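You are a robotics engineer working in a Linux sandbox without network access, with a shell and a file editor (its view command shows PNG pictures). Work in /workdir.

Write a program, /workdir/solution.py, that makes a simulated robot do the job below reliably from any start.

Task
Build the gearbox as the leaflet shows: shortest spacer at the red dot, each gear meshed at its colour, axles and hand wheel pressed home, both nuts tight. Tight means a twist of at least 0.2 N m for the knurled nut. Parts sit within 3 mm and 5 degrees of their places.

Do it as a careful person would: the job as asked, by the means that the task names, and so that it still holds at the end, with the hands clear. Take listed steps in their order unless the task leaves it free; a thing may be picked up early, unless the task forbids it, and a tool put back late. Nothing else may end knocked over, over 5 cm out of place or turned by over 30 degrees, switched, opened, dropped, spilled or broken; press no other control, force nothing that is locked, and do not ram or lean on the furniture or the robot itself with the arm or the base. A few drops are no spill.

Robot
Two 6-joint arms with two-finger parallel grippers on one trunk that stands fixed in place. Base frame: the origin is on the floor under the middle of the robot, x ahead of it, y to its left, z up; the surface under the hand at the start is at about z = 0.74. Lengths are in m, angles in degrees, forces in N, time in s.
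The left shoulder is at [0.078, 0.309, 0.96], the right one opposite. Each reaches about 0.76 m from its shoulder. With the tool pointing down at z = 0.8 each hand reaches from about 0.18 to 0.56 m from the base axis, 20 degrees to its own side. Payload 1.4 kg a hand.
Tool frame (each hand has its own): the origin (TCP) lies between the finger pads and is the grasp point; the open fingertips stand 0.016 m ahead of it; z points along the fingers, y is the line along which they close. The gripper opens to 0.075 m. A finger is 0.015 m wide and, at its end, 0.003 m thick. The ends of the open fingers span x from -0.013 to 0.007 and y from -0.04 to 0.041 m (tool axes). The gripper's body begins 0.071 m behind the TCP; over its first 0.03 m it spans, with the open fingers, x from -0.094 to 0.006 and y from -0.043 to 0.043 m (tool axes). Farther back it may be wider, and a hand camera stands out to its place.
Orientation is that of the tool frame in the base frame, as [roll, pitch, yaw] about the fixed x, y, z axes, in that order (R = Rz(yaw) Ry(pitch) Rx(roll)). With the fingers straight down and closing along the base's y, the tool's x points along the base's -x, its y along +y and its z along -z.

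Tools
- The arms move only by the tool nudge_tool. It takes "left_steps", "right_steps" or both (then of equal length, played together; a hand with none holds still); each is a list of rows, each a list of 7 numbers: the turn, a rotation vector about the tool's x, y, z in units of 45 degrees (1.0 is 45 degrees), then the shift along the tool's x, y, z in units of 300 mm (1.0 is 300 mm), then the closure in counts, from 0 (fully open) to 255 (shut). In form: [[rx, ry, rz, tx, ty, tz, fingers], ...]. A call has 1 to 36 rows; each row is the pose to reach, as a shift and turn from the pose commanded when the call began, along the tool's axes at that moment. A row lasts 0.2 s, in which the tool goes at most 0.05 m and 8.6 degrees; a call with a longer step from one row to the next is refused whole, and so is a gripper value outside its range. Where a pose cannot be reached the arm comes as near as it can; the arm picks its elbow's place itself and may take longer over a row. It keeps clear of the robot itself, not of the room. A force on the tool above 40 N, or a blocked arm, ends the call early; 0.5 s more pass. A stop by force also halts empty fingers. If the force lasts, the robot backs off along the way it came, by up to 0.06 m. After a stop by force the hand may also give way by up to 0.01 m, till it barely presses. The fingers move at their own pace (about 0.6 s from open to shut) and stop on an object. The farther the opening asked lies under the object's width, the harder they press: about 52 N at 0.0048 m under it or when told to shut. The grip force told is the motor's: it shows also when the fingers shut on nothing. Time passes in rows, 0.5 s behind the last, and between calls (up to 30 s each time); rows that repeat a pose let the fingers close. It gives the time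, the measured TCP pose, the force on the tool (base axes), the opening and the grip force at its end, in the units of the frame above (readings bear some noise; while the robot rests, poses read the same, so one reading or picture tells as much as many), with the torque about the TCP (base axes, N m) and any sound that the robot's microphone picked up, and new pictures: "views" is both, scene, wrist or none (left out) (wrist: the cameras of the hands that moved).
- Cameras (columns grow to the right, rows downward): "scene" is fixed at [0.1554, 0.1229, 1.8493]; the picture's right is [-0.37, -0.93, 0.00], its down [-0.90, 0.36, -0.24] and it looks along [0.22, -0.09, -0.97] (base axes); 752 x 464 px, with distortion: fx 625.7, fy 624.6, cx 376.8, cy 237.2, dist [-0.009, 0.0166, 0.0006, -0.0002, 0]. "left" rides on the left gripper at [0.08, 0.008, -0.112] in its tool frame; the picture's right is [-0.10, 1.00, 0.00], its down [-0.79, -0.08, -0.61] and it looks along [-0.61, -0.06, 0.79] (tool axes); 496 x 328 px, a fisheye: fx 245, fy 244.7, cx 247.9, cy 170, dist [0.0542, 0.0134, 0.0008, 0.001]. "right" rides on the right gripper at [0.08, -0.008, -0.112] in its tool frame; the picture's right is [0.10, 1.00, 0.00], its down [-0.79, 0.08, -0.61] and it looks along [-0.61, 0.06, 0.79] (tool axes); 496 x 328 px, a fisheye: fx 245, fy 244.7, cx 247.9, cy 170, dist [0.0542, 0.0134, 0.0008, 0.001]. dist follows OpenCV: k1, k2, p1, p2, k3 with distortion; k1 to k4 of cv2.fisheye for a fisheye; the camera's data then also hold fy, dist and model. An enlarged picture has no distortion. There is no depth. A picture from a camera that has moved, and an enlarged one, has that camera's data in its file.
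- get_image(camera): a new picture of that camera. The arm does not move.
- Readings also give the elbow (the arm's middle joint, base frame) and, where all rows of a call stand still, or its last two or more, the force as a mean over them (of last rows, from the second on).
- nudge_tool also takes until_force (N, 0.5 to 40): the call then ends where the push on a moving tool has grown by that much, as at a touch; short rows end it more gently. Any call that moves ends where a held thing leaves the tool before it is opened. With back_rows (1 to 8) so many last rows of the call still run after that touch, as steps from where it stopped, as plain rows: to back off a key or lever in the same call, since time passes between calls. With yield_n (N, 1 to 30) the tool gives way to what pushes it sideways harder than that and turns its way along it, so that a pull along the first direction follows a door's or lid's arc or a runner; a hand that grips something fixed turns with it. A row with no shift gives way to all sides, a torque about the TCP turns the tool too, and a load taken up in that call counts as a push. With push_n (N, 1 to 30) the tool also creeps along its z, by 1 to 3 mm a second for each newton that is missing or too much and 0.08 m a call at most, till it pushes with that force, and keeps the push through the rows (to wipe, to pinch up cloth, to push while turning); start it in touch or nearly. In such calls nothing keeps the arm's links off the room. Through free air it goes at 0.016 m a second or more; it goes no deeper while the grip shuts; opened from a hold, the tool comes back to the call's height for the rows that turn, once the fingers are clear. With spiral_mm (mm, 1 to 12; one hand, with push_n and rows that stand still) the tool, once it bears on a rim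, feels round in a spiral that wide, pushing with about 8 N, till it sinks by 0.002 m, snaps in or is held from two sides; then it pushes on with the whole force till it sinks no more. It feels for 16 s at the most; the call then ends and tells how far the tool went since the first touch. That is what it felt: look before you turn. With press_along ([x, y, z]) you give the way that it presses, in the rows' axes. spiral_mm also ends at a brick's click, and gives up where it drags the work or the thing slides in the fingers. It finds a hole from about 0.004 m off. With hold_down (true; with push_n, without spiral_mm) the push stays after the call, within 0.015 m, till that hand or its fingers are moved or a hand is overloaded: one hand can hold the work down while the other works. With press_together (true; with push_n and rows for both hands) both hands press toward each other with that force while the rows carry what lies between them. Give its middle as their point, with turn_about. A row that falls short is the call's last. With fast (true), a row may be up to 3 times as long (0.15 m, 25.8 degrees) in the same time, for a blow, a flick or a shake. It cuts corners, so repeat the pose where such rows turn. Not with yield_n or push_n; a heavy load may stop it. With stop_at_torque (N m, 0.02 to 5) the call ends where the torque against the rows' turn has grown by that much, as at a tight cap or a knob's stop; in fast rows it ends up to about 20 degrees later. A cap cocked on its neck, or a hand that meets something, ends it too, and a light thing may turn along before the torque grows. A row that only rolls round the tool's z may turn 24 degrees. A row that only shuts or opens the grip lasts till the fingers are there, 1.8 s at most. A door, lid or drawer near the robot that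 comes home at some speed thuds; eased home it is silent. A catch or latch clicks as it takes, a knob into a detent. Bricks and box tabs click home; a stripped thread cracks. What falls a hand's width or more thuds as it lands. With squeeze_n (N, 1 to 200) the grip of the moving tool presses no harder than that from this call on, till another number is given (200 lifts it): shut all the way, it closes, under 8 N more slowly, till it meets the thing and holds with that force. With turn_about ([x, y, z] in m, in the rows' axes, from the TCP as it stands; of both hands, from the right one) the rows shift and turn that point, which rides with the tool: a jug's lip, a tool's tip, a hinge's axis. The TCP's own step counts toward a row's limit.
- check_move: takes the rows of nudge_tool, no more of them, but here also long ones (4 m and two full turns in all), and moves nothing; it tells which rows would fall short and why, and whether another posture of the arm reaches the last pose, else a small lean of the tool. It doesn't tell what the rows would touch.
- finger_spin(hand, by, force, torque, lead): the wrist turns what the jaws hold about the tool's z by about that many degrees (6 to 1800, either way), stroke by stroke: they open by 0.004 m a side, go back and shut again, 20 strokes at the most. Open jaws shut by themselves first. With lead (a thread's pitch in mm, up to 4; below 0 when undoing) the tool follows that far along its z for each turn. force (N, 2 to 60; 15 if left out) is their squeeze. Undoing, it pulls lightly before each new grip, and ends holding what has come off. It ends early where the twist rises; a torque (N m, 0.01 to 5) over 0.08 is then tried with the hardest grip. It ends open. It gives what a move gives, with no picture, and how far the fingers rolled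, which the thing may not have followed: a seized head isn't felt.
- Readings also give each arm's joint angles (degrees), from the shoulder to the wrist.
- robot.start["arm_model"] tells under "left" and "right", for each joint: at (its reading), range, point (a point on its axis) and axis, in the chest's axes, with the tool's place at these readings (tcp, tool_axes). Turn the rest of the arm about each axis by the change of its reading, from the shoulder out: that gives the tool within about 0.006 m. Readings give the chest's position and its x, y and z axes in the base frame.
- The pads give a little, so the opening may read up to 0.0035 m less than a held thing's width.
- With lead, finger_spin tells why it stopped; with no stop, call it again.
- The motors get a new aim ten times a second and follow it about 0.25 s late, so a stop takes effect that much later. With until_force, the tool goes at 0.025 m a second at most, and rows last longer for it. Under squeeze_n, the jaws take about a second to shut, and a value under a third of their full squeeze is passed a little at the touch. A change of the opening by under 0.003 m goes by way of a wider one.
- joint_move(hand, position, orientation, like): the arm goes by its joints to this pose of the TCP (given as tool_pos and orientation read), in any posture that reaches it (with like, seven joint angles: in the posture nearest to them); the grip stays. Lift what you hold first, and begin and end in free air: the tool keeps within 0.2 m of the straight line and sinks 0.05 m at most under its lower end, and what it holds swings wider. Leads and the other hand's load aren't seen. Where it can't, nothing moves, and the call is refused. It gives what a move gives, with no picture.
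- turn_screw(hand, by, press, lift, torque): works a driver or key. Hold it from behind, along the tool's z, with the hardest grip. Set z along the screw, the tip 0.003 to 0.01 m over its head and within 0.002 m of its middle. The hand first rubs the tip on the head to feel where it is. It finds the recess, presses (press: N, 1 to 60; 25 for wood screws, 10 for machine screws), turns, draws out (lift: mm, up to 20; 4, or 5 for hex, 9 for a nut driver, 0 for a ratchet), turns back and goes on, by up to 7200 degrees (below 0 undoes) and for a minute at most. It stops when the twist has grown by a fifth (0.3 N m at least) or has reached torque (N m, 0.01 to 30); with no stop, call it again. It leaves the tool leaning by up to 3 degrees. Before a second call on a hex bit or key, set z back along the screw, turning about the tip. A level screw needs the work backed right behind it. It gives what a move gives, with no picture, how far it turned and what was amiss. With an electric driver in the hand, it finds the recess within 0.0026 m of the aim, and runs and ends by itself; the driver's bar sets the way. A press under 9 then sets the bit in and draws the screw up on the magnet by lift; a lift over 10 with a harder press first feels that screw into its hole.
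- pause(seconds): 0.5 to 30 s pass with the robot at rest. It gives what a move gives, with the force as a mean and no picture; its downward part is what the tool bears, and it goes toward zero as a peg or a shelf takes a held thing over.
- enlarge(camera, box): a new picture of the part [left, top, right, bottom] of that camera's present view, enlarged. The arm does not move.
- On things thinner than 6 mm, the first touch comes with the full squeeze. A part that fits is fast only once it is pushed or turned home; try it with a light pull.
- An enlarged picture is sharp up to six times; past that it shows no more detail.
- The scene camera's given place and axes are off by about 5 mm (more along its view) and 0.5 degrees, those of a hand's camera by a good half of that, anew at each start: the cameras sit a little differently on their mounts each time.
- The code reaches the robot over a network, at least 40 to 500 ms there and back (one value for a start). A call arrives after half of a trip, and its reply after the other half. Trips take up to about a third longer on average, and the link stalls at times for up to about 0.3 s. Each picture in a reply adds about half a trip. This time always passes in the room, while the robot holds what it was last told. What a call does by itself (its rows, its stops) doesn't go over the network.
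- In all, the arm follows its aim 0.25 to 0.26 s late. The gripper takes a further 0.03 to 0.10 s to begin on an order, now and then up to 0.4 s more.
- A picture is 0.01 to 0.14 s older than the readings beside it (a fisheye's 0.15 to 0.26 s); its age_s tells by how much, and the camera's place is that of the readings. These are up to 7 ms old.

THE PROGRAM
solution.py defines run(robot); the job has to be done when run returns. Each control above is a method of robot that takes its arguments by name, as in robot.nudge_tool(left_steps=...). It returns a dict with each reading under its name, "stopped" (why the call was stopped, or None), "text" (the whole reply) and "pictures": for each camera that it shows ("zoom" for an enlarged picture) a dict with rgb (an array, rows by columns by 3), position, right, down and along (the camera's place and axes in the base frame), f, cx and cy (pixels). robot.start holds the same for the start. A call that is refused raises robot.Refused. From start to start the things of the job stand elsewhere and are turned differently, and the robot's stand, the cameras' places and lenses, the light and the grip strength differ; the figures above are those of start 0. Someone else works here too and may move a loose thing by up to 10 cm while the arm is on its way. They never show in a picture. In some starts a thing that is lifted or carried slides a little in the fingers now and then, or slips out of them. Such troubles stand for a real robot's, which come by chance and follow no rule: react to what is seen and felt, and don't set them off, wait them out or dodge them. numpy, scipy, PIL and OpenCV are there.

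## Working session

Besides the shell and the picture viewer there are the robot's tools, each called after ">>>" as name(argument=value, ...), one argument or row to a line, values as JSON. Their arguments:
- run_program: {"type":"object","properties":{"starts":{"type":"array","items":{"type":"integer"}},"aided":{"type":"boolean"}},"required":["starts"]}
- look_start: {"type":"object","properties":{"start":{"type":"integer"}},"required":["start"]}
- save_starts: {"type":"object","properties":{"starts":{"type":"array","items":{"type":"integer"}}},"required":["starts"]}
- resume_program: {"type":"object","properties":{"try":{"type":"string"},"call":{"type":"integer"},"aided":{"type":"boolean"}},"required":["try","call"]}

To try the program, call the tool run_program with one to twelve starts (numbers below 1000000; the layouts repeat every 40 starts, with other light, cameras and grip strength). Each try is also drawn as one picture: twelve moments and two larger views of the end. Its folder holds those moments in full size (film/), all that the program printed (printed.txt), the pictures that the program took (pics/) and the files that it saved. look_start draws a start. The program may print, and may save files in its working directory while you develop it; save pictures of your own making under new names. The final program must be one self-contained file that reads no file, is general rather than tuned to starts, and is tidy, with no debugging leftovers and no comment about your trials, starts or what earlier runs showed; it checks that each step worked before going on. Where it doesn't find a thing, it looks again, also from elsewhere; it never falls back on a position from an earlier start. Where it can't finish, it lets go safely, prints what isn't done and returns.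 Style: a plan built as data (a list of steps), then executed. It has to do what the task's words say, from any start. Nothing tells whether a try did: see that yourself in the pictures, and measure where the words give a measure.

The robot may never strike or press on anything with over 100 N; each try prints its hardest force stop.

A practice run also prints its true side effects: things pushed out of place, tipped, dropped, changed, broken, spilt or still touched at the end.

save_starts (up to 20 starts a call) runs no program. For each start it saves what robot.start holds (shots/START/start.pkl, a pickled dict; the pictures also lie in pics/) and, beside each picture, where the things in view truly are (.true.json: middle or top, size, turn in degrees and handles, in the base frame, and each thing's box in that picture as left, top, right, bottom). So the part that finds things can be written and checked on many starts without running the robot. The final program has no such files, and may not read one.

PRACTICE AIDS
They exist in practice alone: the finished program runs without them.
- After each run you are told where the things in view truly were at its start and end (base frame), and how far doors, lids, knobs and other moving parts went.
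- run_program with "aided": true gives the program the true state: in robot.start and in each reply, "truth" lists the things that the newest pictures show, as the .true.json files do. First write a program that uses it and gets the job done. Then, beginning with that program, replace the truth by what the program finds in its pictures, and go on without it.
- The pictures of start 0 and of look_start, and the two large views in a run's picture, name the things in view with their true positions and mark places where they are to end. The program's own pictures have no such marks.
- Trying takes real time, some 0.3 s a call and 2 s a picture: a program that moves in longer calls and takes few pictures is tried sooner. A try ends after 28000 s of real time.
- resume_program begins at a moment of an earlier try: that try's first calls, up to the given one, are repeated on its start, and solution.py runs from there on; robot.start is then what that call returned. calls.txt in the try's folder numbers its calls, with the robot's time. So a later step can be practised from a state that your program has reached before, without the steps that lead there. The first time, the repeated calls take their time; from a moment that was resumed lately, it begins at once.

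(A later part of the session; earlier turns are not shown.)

```bash
cd /workdir; cat src/10_base.py src/20_arm.py src/45_parts.py
```

```text
"""Builds the gearbox with two arms, guided by the hand cameras.

The arms are first calibrated against the base plate, then the bench is surveyed, and the steps
of PLAN are carried out one by one, each checked in pictures before the next begins.
Lengths are in mm, angles in radians, and poses are 4 x 4 matrices in the robot's base frame.
"""
import functools
import itertools
from collections import namedtuple

import cv2
import numpy as np
from scipy.optimize import linear_sum_assignment
from scipy.spatial import ConvexHull
from scipy.spatial.transform import Rotation

DEG = np.pi / 180
TABLE = 740.0                   # heights of the bench top and of a tray's floor
TRAY = 744.0
PLATE = 22.0                    # thickness of the base plate
AXLE_X = (-60.45, -20.15, 20.15, 60.45)     # along the plate, from the red dot to the orange one
STUD_X = (-108.0, 108.0)
STUD_TOP = 82.0                 # heights over the plate
AXLE_TOP = 72.0
HUB_TOP = 82.0
THREAD = 6.4                    # how far a nut has to be screwed down, at one mm a turn
UP = np.array([0.0, 0.0, 1.0])


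class Trouble(Exception):
    """A step did not work out as it should."""


# ---------------------------------------------------------------- geometry

def rot(vector):
    return cv2.Rodrigues(np.asarray(vector, float))[0]


def rotvec(matrix):
    return Rotation.from_matrix(matrix[:3, :3]).as_rotvec()


def pose(place=(0, 0, 0), turn=None):
    result = np.eye(4)
    result[:3, 3] = place
    if turn is not None:
        result[:3, :3] = turn
    return result


def upright(x, y, z, yaw=0.0):
    return pose((x, y, z), rot(yaw * UP))


def twist(six):
    """The pose made of a shift (first three numbers) and a rotation vector (last three)."""
    return pose(six[:3], rot(six[3:]))


def untwist(matrix):
    return np.r_[matrix[:3, 3], rotvec(matrix)]


def inv(matrix):
    return pose(-matrix[:3, :3].T @ matrix[:3, 3], matrix[:3, :3].T)


def carry(matrix, points):
    return np.asarray(points, float) @ matrix[:3, :3].T + matrix[:3, 3]


def carry_spread(matrix, covariance):
    """The covariance of a small shift and turn, told in the frame that this pose is given in."""
    turn, lever = np.kron(np.eye(2), matrix[:3, :3]), np.eye(6)
    lever[:3, 3:] = np.cross(np.eye(3), matrix[:3, 3])
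    return lever @ turn @ covariance @ (lever @ turn).T


def raised(matrix, height):
    return pose(height * UP) @ matrix


def turned(matrix, vector, about):
    """The pose turned by a rotation vector about a point, both given in the base frame."""
    return pose(about, rot(vector)) @ pose(-np.asarray(about)) @ matrix


def yaw_of(matrix):
    """The turn about its own z that is left of a pose when it is set upright."""
    return np.arctan2(matrix[1, 0] - matrix[0, 1], matrix[0, 0] + matrix[1, 1])


def spun(matrix, yaw):
    return matrix @ upright(0, 0, 0, yaw - yaw_of(matrix))


def tilt_of(matrix):
    return np.arccos(np.clip(matrix[2, 2], -1, 1))


def wrap(angle, period=2 * np.pi):
    return (angle + period / 2) % period - period / 2


def norm(vectors):
    return np.linalg.norm(vectors, axis=-1)


def unit(vectors):
    return vectors / (norm(vectors)[..., None] + 1e-12)


def radial(angles):
    angles = np.asarray(angles, float)
    return np.stack([np.cos(angles), np.sin(angles), np.zeros_like(angles)], -1)


def span(reach, step):
    count = int(round(reach / step))
    return step * np.arange(-count, count + 1)


def grid(*axes):
    return np.stack(np.meshgrid(*axes, indexing="ij"), -1).reshape(-1, len(axes)).astype(float)


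def square(reach, step):
    return grid(span(reach, step), span(reach, step), (0,))


class Solid:
    """A convex body, for telling what hides or touches what."""

    def __init__(self, corners):
        self.corners = np.asarray(corners, float)
        planes = np.unique(ConvexHull(self.corners).equations.round(6), axis=0)
        self.normals, self.offsets = planes[:, :3], planes[:, 3]

    def skin(self, step):
        """Points all over its surface."""
        points = []
        for face in self.corners[ConvexHull(self.corners).simplices]:
            shares = np.linspace(0, 1, 2 + int(2 * norm(np.ptp(face, axis=0)) / step))
            shares = grid(shares, shares)
            points.append(face[0] + shares[shares.sum(1) < 1.001] @ (face[1:] - face[0]))
        points = np.vstack(points)
        _, some = np.unique(np.round(points / step), axis=0, return_index=True)
        return np.vstack([self.corners, points[some]])

    def blocks(self, eye, points, beyond=-0.8):
        """Whether the line of sight to each point, lengthened by `beyond`, meets the body."""
        rays = points - eye
        length = norm(rays)
        rate = (rays / length[:, None]) @ self.normals.T
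        cross = -(self.normals @ eye + self.offsets) / np.where(rate == 0, 1e-12, rate)
        enter = np.where(rate < 0, cross, 0).max(1)
        leave = np.where(rate < 0, np.inf, cross).min(1)
        return enter < np.minimum(leave, length + beyond)


def block(xs, ys, zs):
    return Solid(grid(xs, ys, zs))


def walls(x, y, thickness, zs):
    return [block(xs, ys, zs) for side in (-1, 1) for xs, ys in
            (((side * x, side * (x - thickness)), (-y, y)), ((-x, x), (side * y, side * (y - thickness))))]


def drum(radius, low, high, x=0.0):
    ring = radius * radial(np.arange(16) * np.pi / 8)
    return Solid(np.vstack([ring + (x, 0, low), ring + (x, 0, high)]))


# ---------------------------------------------------------------- the arms

# The arm with its upper arm upright and its forearm level, from the foot of the first joint.
JOINT_POINTS = np.array([[0, 0, 0], [20, 0, 40.9], [20, 0, 304.9], [265, 0, 364.9],
                         [265, 0, 290.9], [265, 0, 290.9]])
JOINT_AXES = np.array([[0, 0, 1], [0, 1, 0], [0, 1, 0], [0, 1, 0], [1, 0, 0], [0, 0, 1]], float)
JOINT_RANGE = DEG * np.array([[-120, 120], [-60, 118], [-48, 85], [-178, -2], [-88, 88],
                              [-118, 118]])
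TOOL_DOWN = np.diag([-1.0, 1.0, -1.0])
TOOL_AT_ZERO = pose((221, 0, 124.6), TOOL_DOWN)
LINK_MASS = np.array([0.1, 1.2, 0.9, 0.45, 0.35, 0.7])
LINK_MIDDLE = np.array([[20, 0, 41], [20, 0, 173], [142, 0, 335], [285, 0, 328], [265, 0, 256],
                        [265, 0, 225]])
FULL_OPEN = 75.0
FINGERTIP = 14.5                # how far the fingers stand ahead of the tool's origin

# What an arm's readings leave out, each with its usual value and its spread: joint offsets, sag
# for each N m, the camera's shift and turn on its mount, and the shift and turn of the whole arm.
ERROR_MEAN = np.r_[np.zeros(6), DEG * np.array([0.045, 0.06, 0.45, 1.1]), np.zeros(9),
                   DEG * np.array([0, -0.8, 0])]
ERROR_SPREAD = np.r_[DEG * np.array([0.7, 1, 1, 4, 4, 4]), DEG * np.array([0.02, 0.06, 0.2, 0.5]),
                     [3, 3, 3], [0.3 * DEG] * 3, [12, 12, 8], DEG * np.array([0.2, 0.5, 0.1])]
MOUNT_ERROR = slice(10, 16)
RESTING = np.diag([1.3] * 3 + [0.4 * DEG] * 3) ** 2     # how a tool comes to rest off its command


def link_poses(angles, foot):
    links, link = [], pose(foot)
    for angle, point, axis in zip(angles, JOINT_POINTS, JOINT_AXES):
        turn = rot(angle * axis)
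        link = link @ pose(point - turn @ point, turn)
        links.append(link)
    return np.array(links)


def forward(angles, foot):
    return link_poses(angles, foot)[-1] @ TOOL_AT_ZERO


def inverse(tool, foot):
    """The joint angles for a tool pose; out of reach, the elbow comes out straight."""
    wrist = carry(tool, (-44, 0, -166.3)) - foot
    swing = np.arctan2(wrist[1], wrist[0])
    local = rot(-swing * UP) @ tool[:3, :3] @ TOOL_DOWN
    pitch = np.arctan2(local[0, 2], local[2, 2])
    out = np.hypot(wrist[0], wrist[1]) + 74 * np.sin(pitch) - 20
    high = wrist[2] + 74 * np.cos(pitch) - 40.9
    upper, fore = 264.0, np.hypot(245, 60)
    bend = np.arccos(np.clip((out ** 2 + high ** 2 - upper ** 2 - fore ** 2) / (2 * upper * fore),
                             -1, 1))
    shoulder = np.arctan2(out, high) - np.arctan2(fore * np.sin(bend), upper + fore * np.cos(bend))
    elbow = bend - np.arctan2(245, 60)
    return np.array([swing, shoulder, elbow, pitch - shoulder - elbow,
                     -np.arcsin(np.clip(local[1, 2], -1, 1)), np.arctan2(local[1, 0], local[1, 1])])


def joint_room(angles):
    return np.minimum(angles - JOINT_RANGE[:, 0], JOINT_RANGE[:, 1] - angles).min()


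def gravity_torques(links):
    turns, places = links[:, :3, :3], links[:, :3, 3]
    middles, points, axes = (np.einsum("nij,nj->ni", turns, v)
                             for v in (LINK_MIDDLE, JOINT_POINTS, JOINT_AXES))
    lever = np.cumsum((LINK_MASS[:, None] * (middles + places))[::-1], 0)[::-1] \
        - np.cumsum(LINK_MASS[::-1])[::-1, None] * (points + places)
    return 9.81e-3 * (lever[:, 0] * axes[:, 1] - lever[:, 1] * axes[:, 0])


def true_tool(read, foot, error):
    """Where the tool really is when it is read at this pose."""
    angles = inverse(read, foot)
    links = link_poses(angles, foot)
    bent = angles + error[:6] + np.r_[0, error[6:10], 0] * gravity_torques(links)
    return pose(foot) @ twist(error[16:]) @ link_poses(bent, np.zeros(3))[-1] @ inv(links[-1]) @ read


def tool_turn(yaw, lean=0.0):
    """Fingers down, the camera facing toward `yaw`, the fingertips leant that way by `lean`."""
    return rot(yaw * UP) @ TOOL_DOWN @ rot((0, -lean, 0))


def finger(side, *levels):
    """A piece of a finger, from (z, back edge, inner face, outer face) at each level."""
    return Solid([(x, side * y, z) for z, back, inner, outer in levels
                  for x in (back, 5.7) for y in (inner, outer)])


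FINGER_LEVELS = ((FINGERTIP, -5.3, 0, 2.8), (-14.5, -31.3, 0.3, 8), (-44, -60, 2, 21),
                 (-50, -94, 0, 25), (-68, -94, 0, 28))
FINGERS = {side: [finger(side, *FINGER_LEVELS[i:i + 2]) for i in range(4)] for side in (-1, 1)}
HAND_BODY = [block((-94, 7), (-52, 52), (-62, -86)), drum(31, -200, -86, x=-44),
             block((-90, -44), (-20, 20), (-115, -86))]
CAMERA_STALK = block((-15, 94), (-21, 21), (-126, -98))
WRIST_MOTOR = block((235, 365), (-35, 35), (258, 400))
HAND_CORNERS = np.vstack([solid.corners for solid in HAND_BODY + [CAMERA_STALK]])
DECK_FRONT, DECK_TOP = 166.0, 866.0     # the robot's body, on which the arms stand


def hand_solids(tool, width):
    solids = [(tool, solid) for solid in HAND_BODY]
    for side, pieces in FINGERS.items():
        at = tool @ pose((0, side * width / 2, 0))
        solids += [(at, piece) for piece in pieces]
    return solids


class Hand:
    """One arm with its gripper and camera. Its poses are true ones unless named `read`."""

    def __init__(self, robot, name):
        self.robot, self.name = robot, name
        model, start = robot.start["arm_model"][name], robot.start
        self.side = np.sign(model["point"][0][1])
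        chest = 1000 * np.round(start["chest position"], 3)
        self.foot = chest + 1000 * np.array(model["point"][0])
        self.lens = start["pictures"][name]
        self.error = ERROR_MEAN.copy()
        self.white = np.ones(3)         # the colour in which its camera shows white
        self.heard = ""
        self.note(start)
        self.read = pose(chest + 1000 * np.array(model["tcp"]),
                         rot(rotvec(np.array(model["tool_axes"]).T)))
        self.read_mount = inv(self.read) @ camera_pose(self.lens)
        self.aim = self.read            # the pose last commanded, as it would be read
        self.doubt = np.zeros((6, 6))   # its covariance: after a stop it is only roughly known
        self.opening = FULL_OPEN        # the opening last commanded
        self.holds = None               # the part in the fingers, and its pose in the tool's frame
        self.grip = None

    def call(self, control, **arguments):
        try:
            return getattr(self.robot, control)(**arguments)
        except self.robot.Refused as refusal:
            raise Trouble(f"the robot refused a call ({refusal})") from refusal

    def note(self, reply):
        self.reply = reply
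        self.heard += " ".join(line for line in reply["text"].splitlines() if "heard" in line)
        self.read = pose(1000 * np.array(reply[self.name + "_tool_pos"]), Rotation.from_euler(
            "xyz", reply[self.name + "_orientation"], degrees=True).as_matrix())
        self.width = 1000 * reply[self.name + "_grip_width"]
        self.force = np.array(reply.get(self.name + "_mean force", reply[self.name + "_ft_force"]))
        return reply

    @property
    def tool(self):
        return true_tool(self.read, self.foot, self.error)

    @property
    def mount(self):
        return self.read_mount @ twist(self.error[MOUNT_ERROR])

    def reading_for(self, tool):
        read = tool
        for _ in range(4):
            read = read @ inv(true_tool(read, self.foot, self.error)) @ tool
        return read

    def angles_for(self, tool):
        """Close to the joint angles that would be read with the tool at this pose."""
        mounted = inv(pose(self.foot) @ twist(self.error[16:])) @ tool
        sag = np.r_[0, self.error[6:10], 0] * (0, 10, 5, 0.3, 0, 0)
        return inverse(mounted, np.zeros(3)) - self.error[:6] - sag

    def room(self, tool):
        """How far the nearest joint stays from its end; none if the hand would meet the body."""
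        angles = self.angles_for(tool)
        x, _, z = carry(forward(angles, self.foot), HAND_CORNERS).T
        return joint_room(angles) if ((x > DECK_FRONT) | (z > DECK_TOP)).all() else 0.0

    def bearing(self, point):
        return np.arctan2(point[1] - self.foot[1], point[0] - self.foot[0])

    def send(self, aims, opening=None, **options):
        """Plays commanded poses, one to a row. Gives why the arm was stopped, or None."""
        if opening is not None:
            self.opening = float(np.clip(opening, 0, FULL_OPEN))
        closure = 255 * (1 - self.opening / FULL_OPEN)
        for first in range(0, len(aims), 36):
            chunk = aims[first:first + 36]
            steps = [untwist(inv(self.aim) @ aim) for aim in chunk]
            rows = [np.r_[s[3:] / (45 * DEG), s[:3] / 300, closure].tolist() for s in steps]
            reply = self.note(self.call("nudge_tool", **{self.name + "_steps": rows}, **options))
            self.aim, self.doubt = chunk[-1], carry_spread(inv(chunk[-1]) @ self.aim, self.doubt)
            if reply["stopped"] or "out of reach" in reply["text"]:
                self.aim, self.doubt = self.read, 9 * RESTING
            if reply["stopped"] and self.holds and "left the tool" in reply["stopped"]:
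                raise Trouble(f"the {self.holds.name} slipped out of the fingers")
            if reply["stopped"]:
                return reply["stopped"]
        return None

    def move(self, *tools, step=25.0, opening=None, **options):
        """Goes in straight lines through these poses, by `step` mm to a row at the most."""
        aims, last = [], self.aim
        for tool in tools:
            way = untwist(inv(last) @ self.reading_for(tool))
            count = 1 + int(max(norm(way[:3]) / step, norm(way[3:]) / min(7 * DEG, step * DEG)))
            aims += [last @ twist(way * (i + 1) / count) for i in range(count)]
            last = aims[-1]
        return self.send(aims + aims[-1:] * (step > 5), opening, **options)

    def take_aim(self):
        """In free air, corrects what is known of the commanded pose by where the tool rests."""
        miss = untwist(inv(self.aim) @ self.read)
        if norm(miss[:3]) > 7:
            self.doubt = self.doubt + 9 * RESTING
        gain = self.doubt @ np.linalg.inv(self.doubt + RESTING)
        self.aim, self.doubt = self.aim @ twist(gain @ miss), self.doubt - gain @ self.doubt

    def fingers(self, opening, **options):
        self.send([self.aim], opening, **options)

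    def look(self, points=None, margin=4.0):
        """A picture: the whole view, or enlarged round these points of the base frame."""
        if points is None:
            data = self.call("get_image", camera=self.name)["pictures"][self.name]
        else:
            pixels = lens_pixels(self.lens, carry(inv(self.tool @ self.mount), points))
            size = np.array(self.lens["rgb"].shape[1::-1])
            half = np.minimum(np.maximum(np.ptp(pixels, axis=0) / 2 + margin, 42), size / 2)
            middle = np.clip((pixels.min(0) + pixels.max(0)) / 2, half, size - half)
            box = [int(round(v)) for v in np.r_[middle - half, middle + half]]
            data = self.call("enlarge", camera=self.name, box=box)["pictures"]["zoom"]
        self.read = camera_pose(data) @ inv(self.read_mount)
        if self.holds:
            self.holds.pose = self.tool @ self.grip
        return Picture(data, self)


# ---------------------------------------------------------------- the parts and the plan

# A kind of part: how many there are, its width in the fingers, and how far above its foot the
# fingertips end when they hold it.
Kind = namedtuple("Kind", "shape count width tips")
KINDS = {
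    "axle": Kind(AXLE, 4, 8, 60),
    "12 mm spacer": Kind(spacer(12), 1, 14, 3),
    "24 mm spacer": Kind(spacer(24), 1, 14, 11),
    "36 mm spacer": Kind(spacer(36), 1, 14, 20),
    "48 mm spacer": Kind(spacer(48), 1, 14, 30),
    "red gear": Kind(Gear("red"), 1, 26.3, 10),
    "blue gear": Kind(Gear("blue"), 1, 26.3, 10),
    "green gear": Kind(Gear("green"), 1, 26.3, 10),
    "orange gear": Kind(Gear("orange", [WHEEL_TEETH], HUB), 1, 18, 16),
    "pillar": Kind(PILLAR, 2, 20, 38),
    "bridge": Kind(BRIDGE, 1, 34, -7),
    "nut": Kind(NUT, 2, 26, 3),
    "hand wheel": Kind(HAND_WHEEL, 1, 44, 3),
}
# How those parts look and are held when upside down whose two ends are not alike.
OVERTURNED = {
    **{f"{paint} gear": Kind(Gear(paint, [PINION_TEETH._replace(foot=0, top=hub),
                                          WHEEL_TEETH._replace(foot=hub, top=hub + 8)]), 1, 58.5, hub - 3)
       for paint, hub in (("red", 14), ("blue", 14), ("green", 14), ("orange", 26))},
    "nut": Kind(Round("brass", [(12.7, 0, 10), (8, 9.6, 13)], [(7.7, 13), (3.9, 13)], 0.3), 1, 26, 1),
    "hand wheel": Kind(Round("purple", HAND_WHEEL.drums, [(9.3, HAND_WHEEL.height)]), 1, 44, 3),
}


class Part:
    def __init__(self, name, at, fallen_as=None):
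        self.name, self.kind, self.fallen = name, fallen_as or KINDS[name], bool(fallen_as)
        self.shape = self.kind.shape
        self.pose = at                  # where it was last seen
        self.rest = at                  # where it last stood loose
        self.seat = None                # once it is mounted, its pose on the base plate


# A step: the part, its place along the plate, the heights of its foot over the plate where it
# first meets what it goes onto and where it ends, and how it is brought home.
Step = namedtuple("Step", "part x entry level action")
PLAN = [Step("axle", x, 0, AXLE_TOP - AXLE.height, "press") for x in AXLE_X] + [
    Step("12 mm spacer", AXLE_X[0], AXLE_TOP, 0, "slide"),
    Step("24 mm spacer", AXLE_X[1], AXLE_TOP, 0, "slide"),
    Step("36 mm spacer", AXLE_X[2], AXLE_TOP, 0, "slide"),
    Step("48 mm spacer", AXLE_X[3], AXLE_TOP, 0, "slide"),
    Step("red gear", AXLE_X[0], AXLE_TOP, 12, "slide"),
    Step("blue gear", AXLE_X[1], AXLE_TOP, 24, "mesh"),
    Step("green gear", AXLE_X[2], AXLE_TOP, 36, "mesh"),
    Step("orange gear", AXLE_X[3], AXLE_TOP, 48, "mesh"),
    Step("pillar", STUD_X[0], STUD_TOP, 0, "slide"),
    Step("pillar", STUD_X[1], STUD_TOP, 0, "slide"),
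    Step("bridge", 0, STUD_TOP, 62, "slide"),
    Step("nut", STUD_X[0], STUD_TOP, 68, "screw"),
    Step("nut", STUD_X[1], STUD_TOP, 68, "screw"),
    Step("hand wheel", AXLE_X[3], HUB_TOP, 72, "press"),
]
```

```bash
cd /workdir; cat src/70_room.py src/75_hands.py
```

```text
# ---------------------------------------------------------------- keeping clear

FINGER_SKIN = np.vstack([solid.skin(step) for solid, step in zip(FINGERS[1], (2.5, 4, 5, 6))])
BODY_SKIN = np.vstack([solid.skin(6) for solid in HAND_BODY + [CAMERA_STALK]])
MOTOR_SKIN = WRIST_MOTOR.skin(20)
LIMB_RADIUS = 42.0
MARGINS = (1, 2, 4, 7, 12)


def hand_skin(tool, *widths):
    fingers = [(FINGER_SKIN + (0, width / 2, 0)) * (1, side, 1) for width in widths for side in (-1, 1)]
    return carry(tool, np.vstack(fingers + [BODY_SKIN]))


def arm_skin(hand, tool):
    links = pose(hand.foot) @ twist(hand.error[16:]) @ link_poses(hand.angles_for(tool), np.zeros(3))
    points = [carry(links[3], MOTOR_SKIN)]
    for i in (1, 2):
        line = carry(links[i], np.linspace(JOINT_POINTS[i], JOINT_POINTS[i + 1], 24))
        points += [line + LIMB_RADIUS * (np.sin(a) * links[i][:3, 1] - np.cos(a) * UP)
                   for a in span(1.2, 0.3)]
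    return np.vstack(points)


class Relief:
    """How high things stand on each square millimetre of the bench, widened by each margin."""

    CORNER, SIZE = np.array([140, -700]), np.array([760, 1450])

    def __init__(self, solids, least=TABLE):
        heights = np.zeros(self.SIZE, np.float32)
        for corners in sorted((carry(at, solid.corners) for at, solid in solids),
                              key=lambda corners: corners[:, 2].max()):
            cv2.fillConvexPoly(heights, cv2.convexHull(self.cells(corners)[:, ::-1]),
                               corners[:, 2].max())
        self.heights = np.zeros((*self.SIZE, len(MARGINS)), np.float32)
        for i, margin in enumerate(MARGINS):
            disc = cv2.getStructuringElement(cv2.MORPH_ELLIPSE, (2 * margin + 1,) * 2)
            self.heights[..., i] = cv2.dilate(np.maximum(heights, least), disc)

    def cells(self, points):
        return np.clip(np.round(points[:, :2] - self.CORNER), 0, self.SIZE - 1).astype(np.int32)

    def margin(self, points, low=None):
        """The widest margin by which the points stay clear, or 0. Points near the height `low`
        need it only to the sides."""
        share = 1 if low is None else ramp(points[:, 2:], low + 8, low + 40)
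        clear = points[:, 2:] - share * np.array(MARGINS) > self.heights[tuple(self.cells(points).T)]
        return max(clear.all(0) * MARGINS)


def travel(hand, goal, bench, **options):
    """Lifts the hand over all that is loose, swings it over to the goal, and lowers it there."""
    relief, start = Relief(bench.solids(hand.holds), TABLE + PLATE + STUD_TOP), hand.tool
    width = max(hand.width, options.get("opening", 0))
    load = np.zeros((0, 3)) if hand.holds is None else carry(
        hand.grip, np.vstack([solid.skin(4) for solid in hand.holds.shape.solids]))
    for height in np.arange(min(start[2, 3], goal[2, 3]), 1060, 8):
        ends = [in_reach(hand, raised(end, max(0, height - end[2, 3]))) for end in (start, goal)]
        path = [ends[0]] + joint_path(hand, *ends)
        if all(relief.margin(np.vstack([hand_skin(tool, width), arm_skin(hand, tool),
                                        carry(tool, load)])) == MARGINS[-1] for tool in path):
            if hand.move(*path, goal, **options):
                raise Trouble("the arm met something on its way")
            return hand.take_aim()
    raise Trouble("there is no free way for the arm")


def in_reach(hand, tool):
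    """The pose, with the tool leant outward by as much as the arm needs to reach it."""
    for lean in np.arange(0, 30, 2) * DEG:
        leant = turned(tool, lean * np.cross(radial(hand.bearing(tool[:3, 3])), UP), tool[:3, 3])
        if hand.room(leant) > 1.5 * DEG:
            return leant
    return tool


# ---------------------------------------------------------------- choosing a grip

PAD = np.array([-1.0, 0.0, 9.0])        # the point of the tool that a held part's axis runs through
GAP = 4.5                               # between a part and each open finger
LEANS = np.arange(0, 66, 5) * DEG
FALLEN_LEANS = np.arange(-55, 66, 5) * DEG
FALLEN_HIGHS = (0, 2.5, 5)
ALL_YAWS = np.arange(0, 360, 10) * DEG
DETOUR = 3.0                            # the cost of setting a part down on its way
MARGIN_COST = dict(zip((0,) + MARGINS, (np.inf, 6, 2.5, 0.8, 0.25, 0)))


def holding_pose(kind, at, yaw, lean):
    """Where the tool holds a part; the yaw and the lean count as if the part stood upright."""
    turn = tool_turn(0, lean)
    below = -((FINGERS[1][0].corners - PAD) @ turn[2]).min()
    return spun(at, yaw) @ pose((kind.tips + below) * UP - turn @ PAD, turn)


def pose_cost(hand, kind, tool, rise, relief, gap=GAP):
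    room = min(hand.room(tool), hand.room(raised(tool, rise)))
    if room < 3 * DEG:
        return np.inf
    skin = np.vstack([hand_skin(tool, kind.width, kind.width + 2 * gap), arm_skin(hand, tool)])
    return MARGIN_COST[relief.margin(skin, skin[:, 2].min())] + ramp(room, 15 * DEG, 0) \
        + 0.1 * hand.angles_for(tool)[5] ** 2


def grip_yaws(part, at):
    """The ways the tool may face to hold the part at this pose."""
    if part.shape is BRIDGE:
        return yaw_of(at) + np.array([0, np.pi])
    if PINION_TEETH in getattr(part.shape, "teeth", ()):
        return yaw_of(at) + np.arange(15, 360, 30) * DEG
    return ALL_YAWS


def best_hold(hand, part, at, yaws, lean, rise, relief, gap=GAP):
    """The cost and the yaw of the best way to hold the part at this pose and lift it by `rise`."""
    return min((pose_cost(hand, part.kind, holding_pose(part.kind, at, yaw, lean), rise, relief, gap),
                yaw) for yaw in yaws)


# How a part is carried: the tool's lean and its yaws at both ends, how far over its end place the
# part is let go, and how much higher than usual it is held.
Route = namedtuple("Route", "cost hand part lean pick_yaw place_yaw drop high")
NO_ROUTE = Route(np.inf, *[None] * 7)


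def cheapest(routes):
    return min(routes, key=lambda route: route.cost, default=NO_ROUTE)


def pick_routes(hands, part, at, relief, highs=(0,), leans=LEANS):
    """The ways to take up the part at this pose."""
    liked = 20 * DEG * (part.shape is AXLE) - tilt_of(at) / 2
    yaws = grip_yaws(part, at)
    for hand, lean, high, some in itertools.product(hands, leans, highs,
                                                    yaws[:, None] if part.shape is BRIDGE else [yaws]):
        cost, yaw = best_hold(hand, part, raised(at, high), some, lean, 30, relief)
        if cost < np.inf:
            yield Route(cost + abs(lean - liked) / (25 * DEG) + min(high / 6, 1), hand, part, lean,
                        yaw, None, 0, high)


def place_route(route, at, rise, relief, drops=(0,)):
    """The route, completed by the best way to lower its part to this pose from `rise` over it."""
    part, yaws, routes = route.part, ALL_YAWS, []
    held = raised(at, route.high * np.cos(tilt_of(at) - tilt_of(part.rest)))
    if part.shape is BRIDGE:
        yaws = [yaw_of(at) + np.pi * round((route.pick_yaw - yaw_of(part.rest)) / np.pi)]
    for drop in drops:
        cost, yaw = best_hold(route.hand, part, raised(held, drop), yaws, route.lean, rise - drop,
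                              relief, 2.5)
        routes.append(route._replace(cost=route.cost + cost + drop / 12, place_yaw=yaw, drop=drop))
    return cheapest(routes)


def mount_route(route, step, bench, relief):
    """Where the fingers find no room, a plain tube may be let slide down the rest of its rod."""
    is_tube = step.action == "slide" and isinstance(route.part.shape, Round)
    return place_route(route, bench.base @ upright(step.x, 0, step.level),
                       step.entry + 10 - step.level, relief, (0, 8, 16, 24, 32) if is_tube else (0,))


def lying(shape, spot, yaw):
    return raised(spot, shape.radius) @ pose(turn=rot(np.pi / 2 * radial(yaw))) @ pose(-shape.middle)


# A plan leads a part to its seat, or to a pose on the bench from which it can be taken up better.
Plan = namedtuple("Plan", "cost route spot")
NO_PLAN = Plan(np.inf, NO_ROUTE, None)


def plan_upright(hands, part, step, bench):
    """The best way to the part's seat, straight or by way of a free spot where it is stood."""
    relief = Relief(bench.solids(part))
    ways = {}
    if part.fallen:
        ways = dict(leans=FALLEN_LEANS, highs=(0, 4, 8) if part.shape is BRIDGE else FALLEN_HIGHS)
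    picks = list(pick_routes(hands, part, part.pose, relief, **ways))

    def onward(routes):
        return cheapest(mount_route(route, step, bench, relief) for route in routes)
    direct = onward(picks)
    plans = [Plan(direct.cost, direct, None)]
    if direct.cost > DETOUR + 2 and part.shape not in (AXLE, BRIDGE):
        if not part.fallen:
            picks += pick_routes(hands, part, part.pose, relief, [part.shape.height - part.kind.tips - 5])
        picks.sort(key=lambda route: route.cost)
        for spot in bench.free_spots(part)[:12]:
            first = cheapest(place_route(route, spot, 30, relief) for route in picks[:6])
            if first.cost < np.inf and len(plans) < 4:
                second = onward(pick_routes(hands, part, spot, relief))
                plans.append(Plan(first.cost + DETOUR + second.cost, first, spot))
    return cheapest(plans)


def plan_lying(hands, part, bench):
    """The best way to lay a part on its side so that the next grip can stand it up."""
    relief, plans = Relief(bench.solids(part)), [NO_PLAN]
    picks = list(pick_routes(hands, part, part.pose, relief, FALLEN_HIGHS, np.arange(-55, 115, 5) * DEG))
    picks = [min(picks, key=lambda route: route.cost + way * route.lean) for way in (-12, 0, 12) if picks]
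    for spot, yaw in itertools.product(bench.free_spots(part)[:48:4], ALL_YAWS[::3]):
        at = lying(part.shape, spot, yaw)
        first = cheapest(place_route(route, at, 30, relief, (0, 6)) for route in picks)
        if first.cost < np.inf:
            second = cheapest(pick_routes(hands, part, at, relief, [5], [-45 * DEG]))
            plans.append(Plan(first.cost + 2 * DETOUR + second.cost, first, at))
    return cheapest(plans)


def best_plan(hands, part, step, bench):
    if part.kind is not KINDS[part.name]:
        return plan_lying(hands, part, bench)
    plans, ends = [], [part.pose]
    if tilt_of(part.pose) > 50 * DEG and part.name not in OVERTURNED:
        ends.append(part.pose @ pose(2 * part.shape.middle, TOOL_DOWN))
    for end in ends:
        part.rest, part.pose = part.rest @ inv(part.pose) @ end, end
        plan = plan_upright(hands, part, step, bench)
        if plan.cost == np.inf and tilt_of(end) > 30 * DEG:
            plan = plan_lying(hands, part, bench)
        plans.append((plan, part.rest, end))
    plan, part.rest, part.pose = min(plans, key=lambda each: each[0].cost)
    return plan


# ---------------------------------------------------------------- measuring from near by

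LEVEL = np.eye(3)[:2]


def refine(pictures, shape, at, start, spread, solids, rounds=((1.2, 0.8), (0.5, 0.35, 0.35))):
    for reaches in rounds:
        if isinstance(shape, Gear):
            start = shape.phased(pictures[0], start, solids)
            at = at @ upright(0, 0, 0, yaw_of(inv(at) @ start))
        found = fit(pictures, shape, at, spread, reaches, solids, start, trust=0.2)
        start = found.pose
    return found


def locate(picture, shape, at, ways, spread, solids):
    """Fits a shape that may lie off this pose by as much as each of the vectors, either way."""
    step = max(0.5, norm(ways).max() / 25)
    shifts = grid(*[span(reach, step) for reach in norm(ways)]) @ unit(np.array(ways))
    slack = 3 if isinstance(shape, Gear) else step + 0.1
    scores = shift_scores([picture], shape, at, shifts, slack, solids) \
        - 0.005 * norm(shifts / spread[:3]) ** 2
    fits = []
    for good_enough in [0.88] * 2 + [0.6] * 6:
        shift = shifts[scores.argmax()]
        scores[norm(shifts - shift) < 2] = -1
        fits.append(refine([picture], shape, at, pose(shift) @ at, spread, solids))
        if best_fit(fits).support > good_enough:
            break
    return best_fit(fits)


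def viewpoint(hand, tool, points, bench):
    """A pose near this one from which the points and enough of the base plate's edges show."""
    solids, edges = bench.solids(hand.holds, *BASE.solids), BASE.fixed_edges
    sights = np.vstack([points, carry(bench.base, edges.points)])
    kinds = np.array([abs(edges.outward[:, 0]), edges.outward[:, 1], -edges.outward[:, 1]]) > 0.7
    best = (-np.inf, tool)
    for side, ahead in sorted(itertools.product(span(80, 10), (0, -25, 25)), key=norm):
        place = pose(side * tool[:3, 1] + ahead * np.cross(tool[:3, 1], UP)) @ tool
        if hand.room(place) < 2 * DEG:
            continue
        camera = place @ hand.mount
        pixels = lens_pixels(hand.lens, carry(inv(camera), sights))
        load = [(place @ hand.grip, solid) for solid in hand.holds.shape.solids] if hand.holds else []
        seen = ((pixels > (60, 25)) & (pixels < (436, 300))).all(1) & ~hidden(
            camera[:3, 3], sights, solids + load + hand_solids(place, hand.width))
        merit = 2 * seen[:len(points)].mean() + np.minimum((kinds & seen[len(points):]).sum(1), 16).mean() / 16
        if merit > best[0] + 0.05:
            best = merit, place
        if merit == 3:
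            break
    return best[1]


def see_base(hand, bench):
    """Finds the base plate within some millimetres of where it was seen last."""
    picture, solids = hand.look(carry(bench.base, BASE_FACE)), bench.solids(*BASE.solids)
    level = upright(*bench.base[:2, 3], TABLE + PLATE, yaw_of(bench.base))

    def fit_from(start):
        return best_fit(fit([picture], shape, level, (5, 5, 1, 0.3 * DEG, 0.3 * DEG, 3 * DEG),
                            (4, 2.5, 1.5, 0.8, 0.5), solids, start) for shape in BASE_LOOKS)
    found, shifts = fit_from(level), square(15, 1.5)
    if found.support < 0.8:
        starts = [best_shift([picture], BASE, level @ upright(0, 0, 0, yaw), shifts, 2, solids)[0]
                  for yaw in span(4.5, 1.5) * DEG]
        found = best_fit([found] + [each for each in map(fit_from, starts) if each.support > 0.85])
    if found.support < 0.5:
        raise Trouble("the base plate is not where it was")
    bench.move_base(found.pose)


def follow_base(hand, bench):
    """Corrects the base plate's place by what little shows of it, after a short move of the arm."""
    picture, solids = hand.look(carry(bench.base, BASE_FACE)), bench.solids(*BASE.solids)
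    found = best_fit(fit([picture], shape, bench.base, (1.2, 1.2, 0.5) + (0.1 * DEG,) * 3,
                         (2.5, 1.5, 0.8, 0.5), solids) for shape in BASE_LOOKS)
    if found.support > 0.7:
        bench.move_base(found.pose)


def see_loose(hand, part, bench, reach):
    """Finds a loose part within `reach` of where it was seen last."""
    picture = hand.look(carry(part.pose, part.shape.corners), 6 + 1.5 * reach)
    at, tilt = raised(part.pose, part.rest[2, 3] - part.pose[2, 3]), 0.02 if part.fallen else 0.004
    spread = np.r_[norm(at[:3, :3].T * (reach, reach, 1)), tilt, tilt, 0.1 * (part.shape is BRIDGE)]
    found = best_fit(locate(picture, part.shape, at @ upright(0, 0, 0, flip),
                            np.diag([reach, reach, 2]), spread, bench.solids(part))
                     for flip in np.pi * np.arange(1 + (part.shape is BRIDGE)))
    if found.support < 0.4:
        raise Trouble(f"the {part.name} is not where it was")
    part.pose = found.pose


def see_grip(hand, bench):
    """Finds how the part sits in the fingers."""
    part = hand.holds
    picture = hand.look(carry(hand.tool @ hand.grip, part.shape.corners), 16)
    spread = (2, 2, 3, 0.02, 0.02, 0.02 * (part.shape is BRIDGE))
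    across, fits = picture.tool[:3, 1], []
    ways = [12 * UP, 2 * across, 4 * np.sin(tilt_of(part.rest)) * np.cross(across, UP)]
    for tilt in np.array([0, -3, 3, -6, 6, -10, 10]) * DEG:
        at = turned(part.pose, tilt * across, carry(picture.tool, PAD))
        fits.append(locate(picture, part.shape, at, ways, spread, bench.solids(part)))
        if fits[-1].support > 0.75:
            break
    found = best_fit(fits)
    if found.support < 0.4:
        raise Trouble(f"the {part.name} has slid in the fingers")
    hand.grip, part.pose = inv(picture.tool) @ found.pose, found.pose


def see_rod_top(hand, rod, part, bench):
    """How far the rod in which a mounted part ends stands off its place, as far as that shows."""
    top = rod.height * UP
    at = part.pose @ pose(part.shape.height * UP - top)
    picture = hand.look(carry(at, top + square(rod.radius, rod.radius)))
    found = locate(picture, rod, at, 3 * LEVEL, (1.5, 1.5, 0.4, 0.01, 0.01, 0), bench.solids(part))
    return (carry(found.pose, top) - carry(at, top)) * (1, 1, 0) * (found.support > 0.55)


def see_seated(hand, step, bench):
    """Finds how high over its seat a mounted part stands, and how it is turned."""
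    part, fits = bench.mounted(step), []
    top = part.shape.corners[::3] * (0.6, 0.6, 0) + (part.shape.height + 1) * UP
    for turn in np.array([0, 30, -60]) * DEG:
        near = raised(turned(hand.tool, turn * UP, hand.tool[:3, 3]), 25 * (turn > 0))
        near = in_reach(hand, near)
        if turn and hand.room(near) <= 0:
            continue
        hand.move(viewpoint(hand, near, carry(part.pose, top), bench))
        see_base(hand, bench)
        picture = hand.look(carry(part.pose, part.shape.corners), 20)
        fits.append(locate(picture, part.shape, part.pose, [14 * UP, 2 * picture.tool[:3, 1]],
                           (1, 1, 9, 0.015, 0.015, 0), bench.solids(part)))
        if fits[-1].support > 0.55:
            break
    found = best_fit(fits)
    if found.support < 0.4:
        if found.support < 0.2:
            part.seat, part.fallen = None, True
        raise Trouble(f"the {part.name} is not to be seen at its seat")
    seat = inv(bench.base) @ found.pose
    bench.seat(part, upright(step.x, 0, seat[2, 3], yaw_of(seat)))
    return seat[2, 3] - step.level
```

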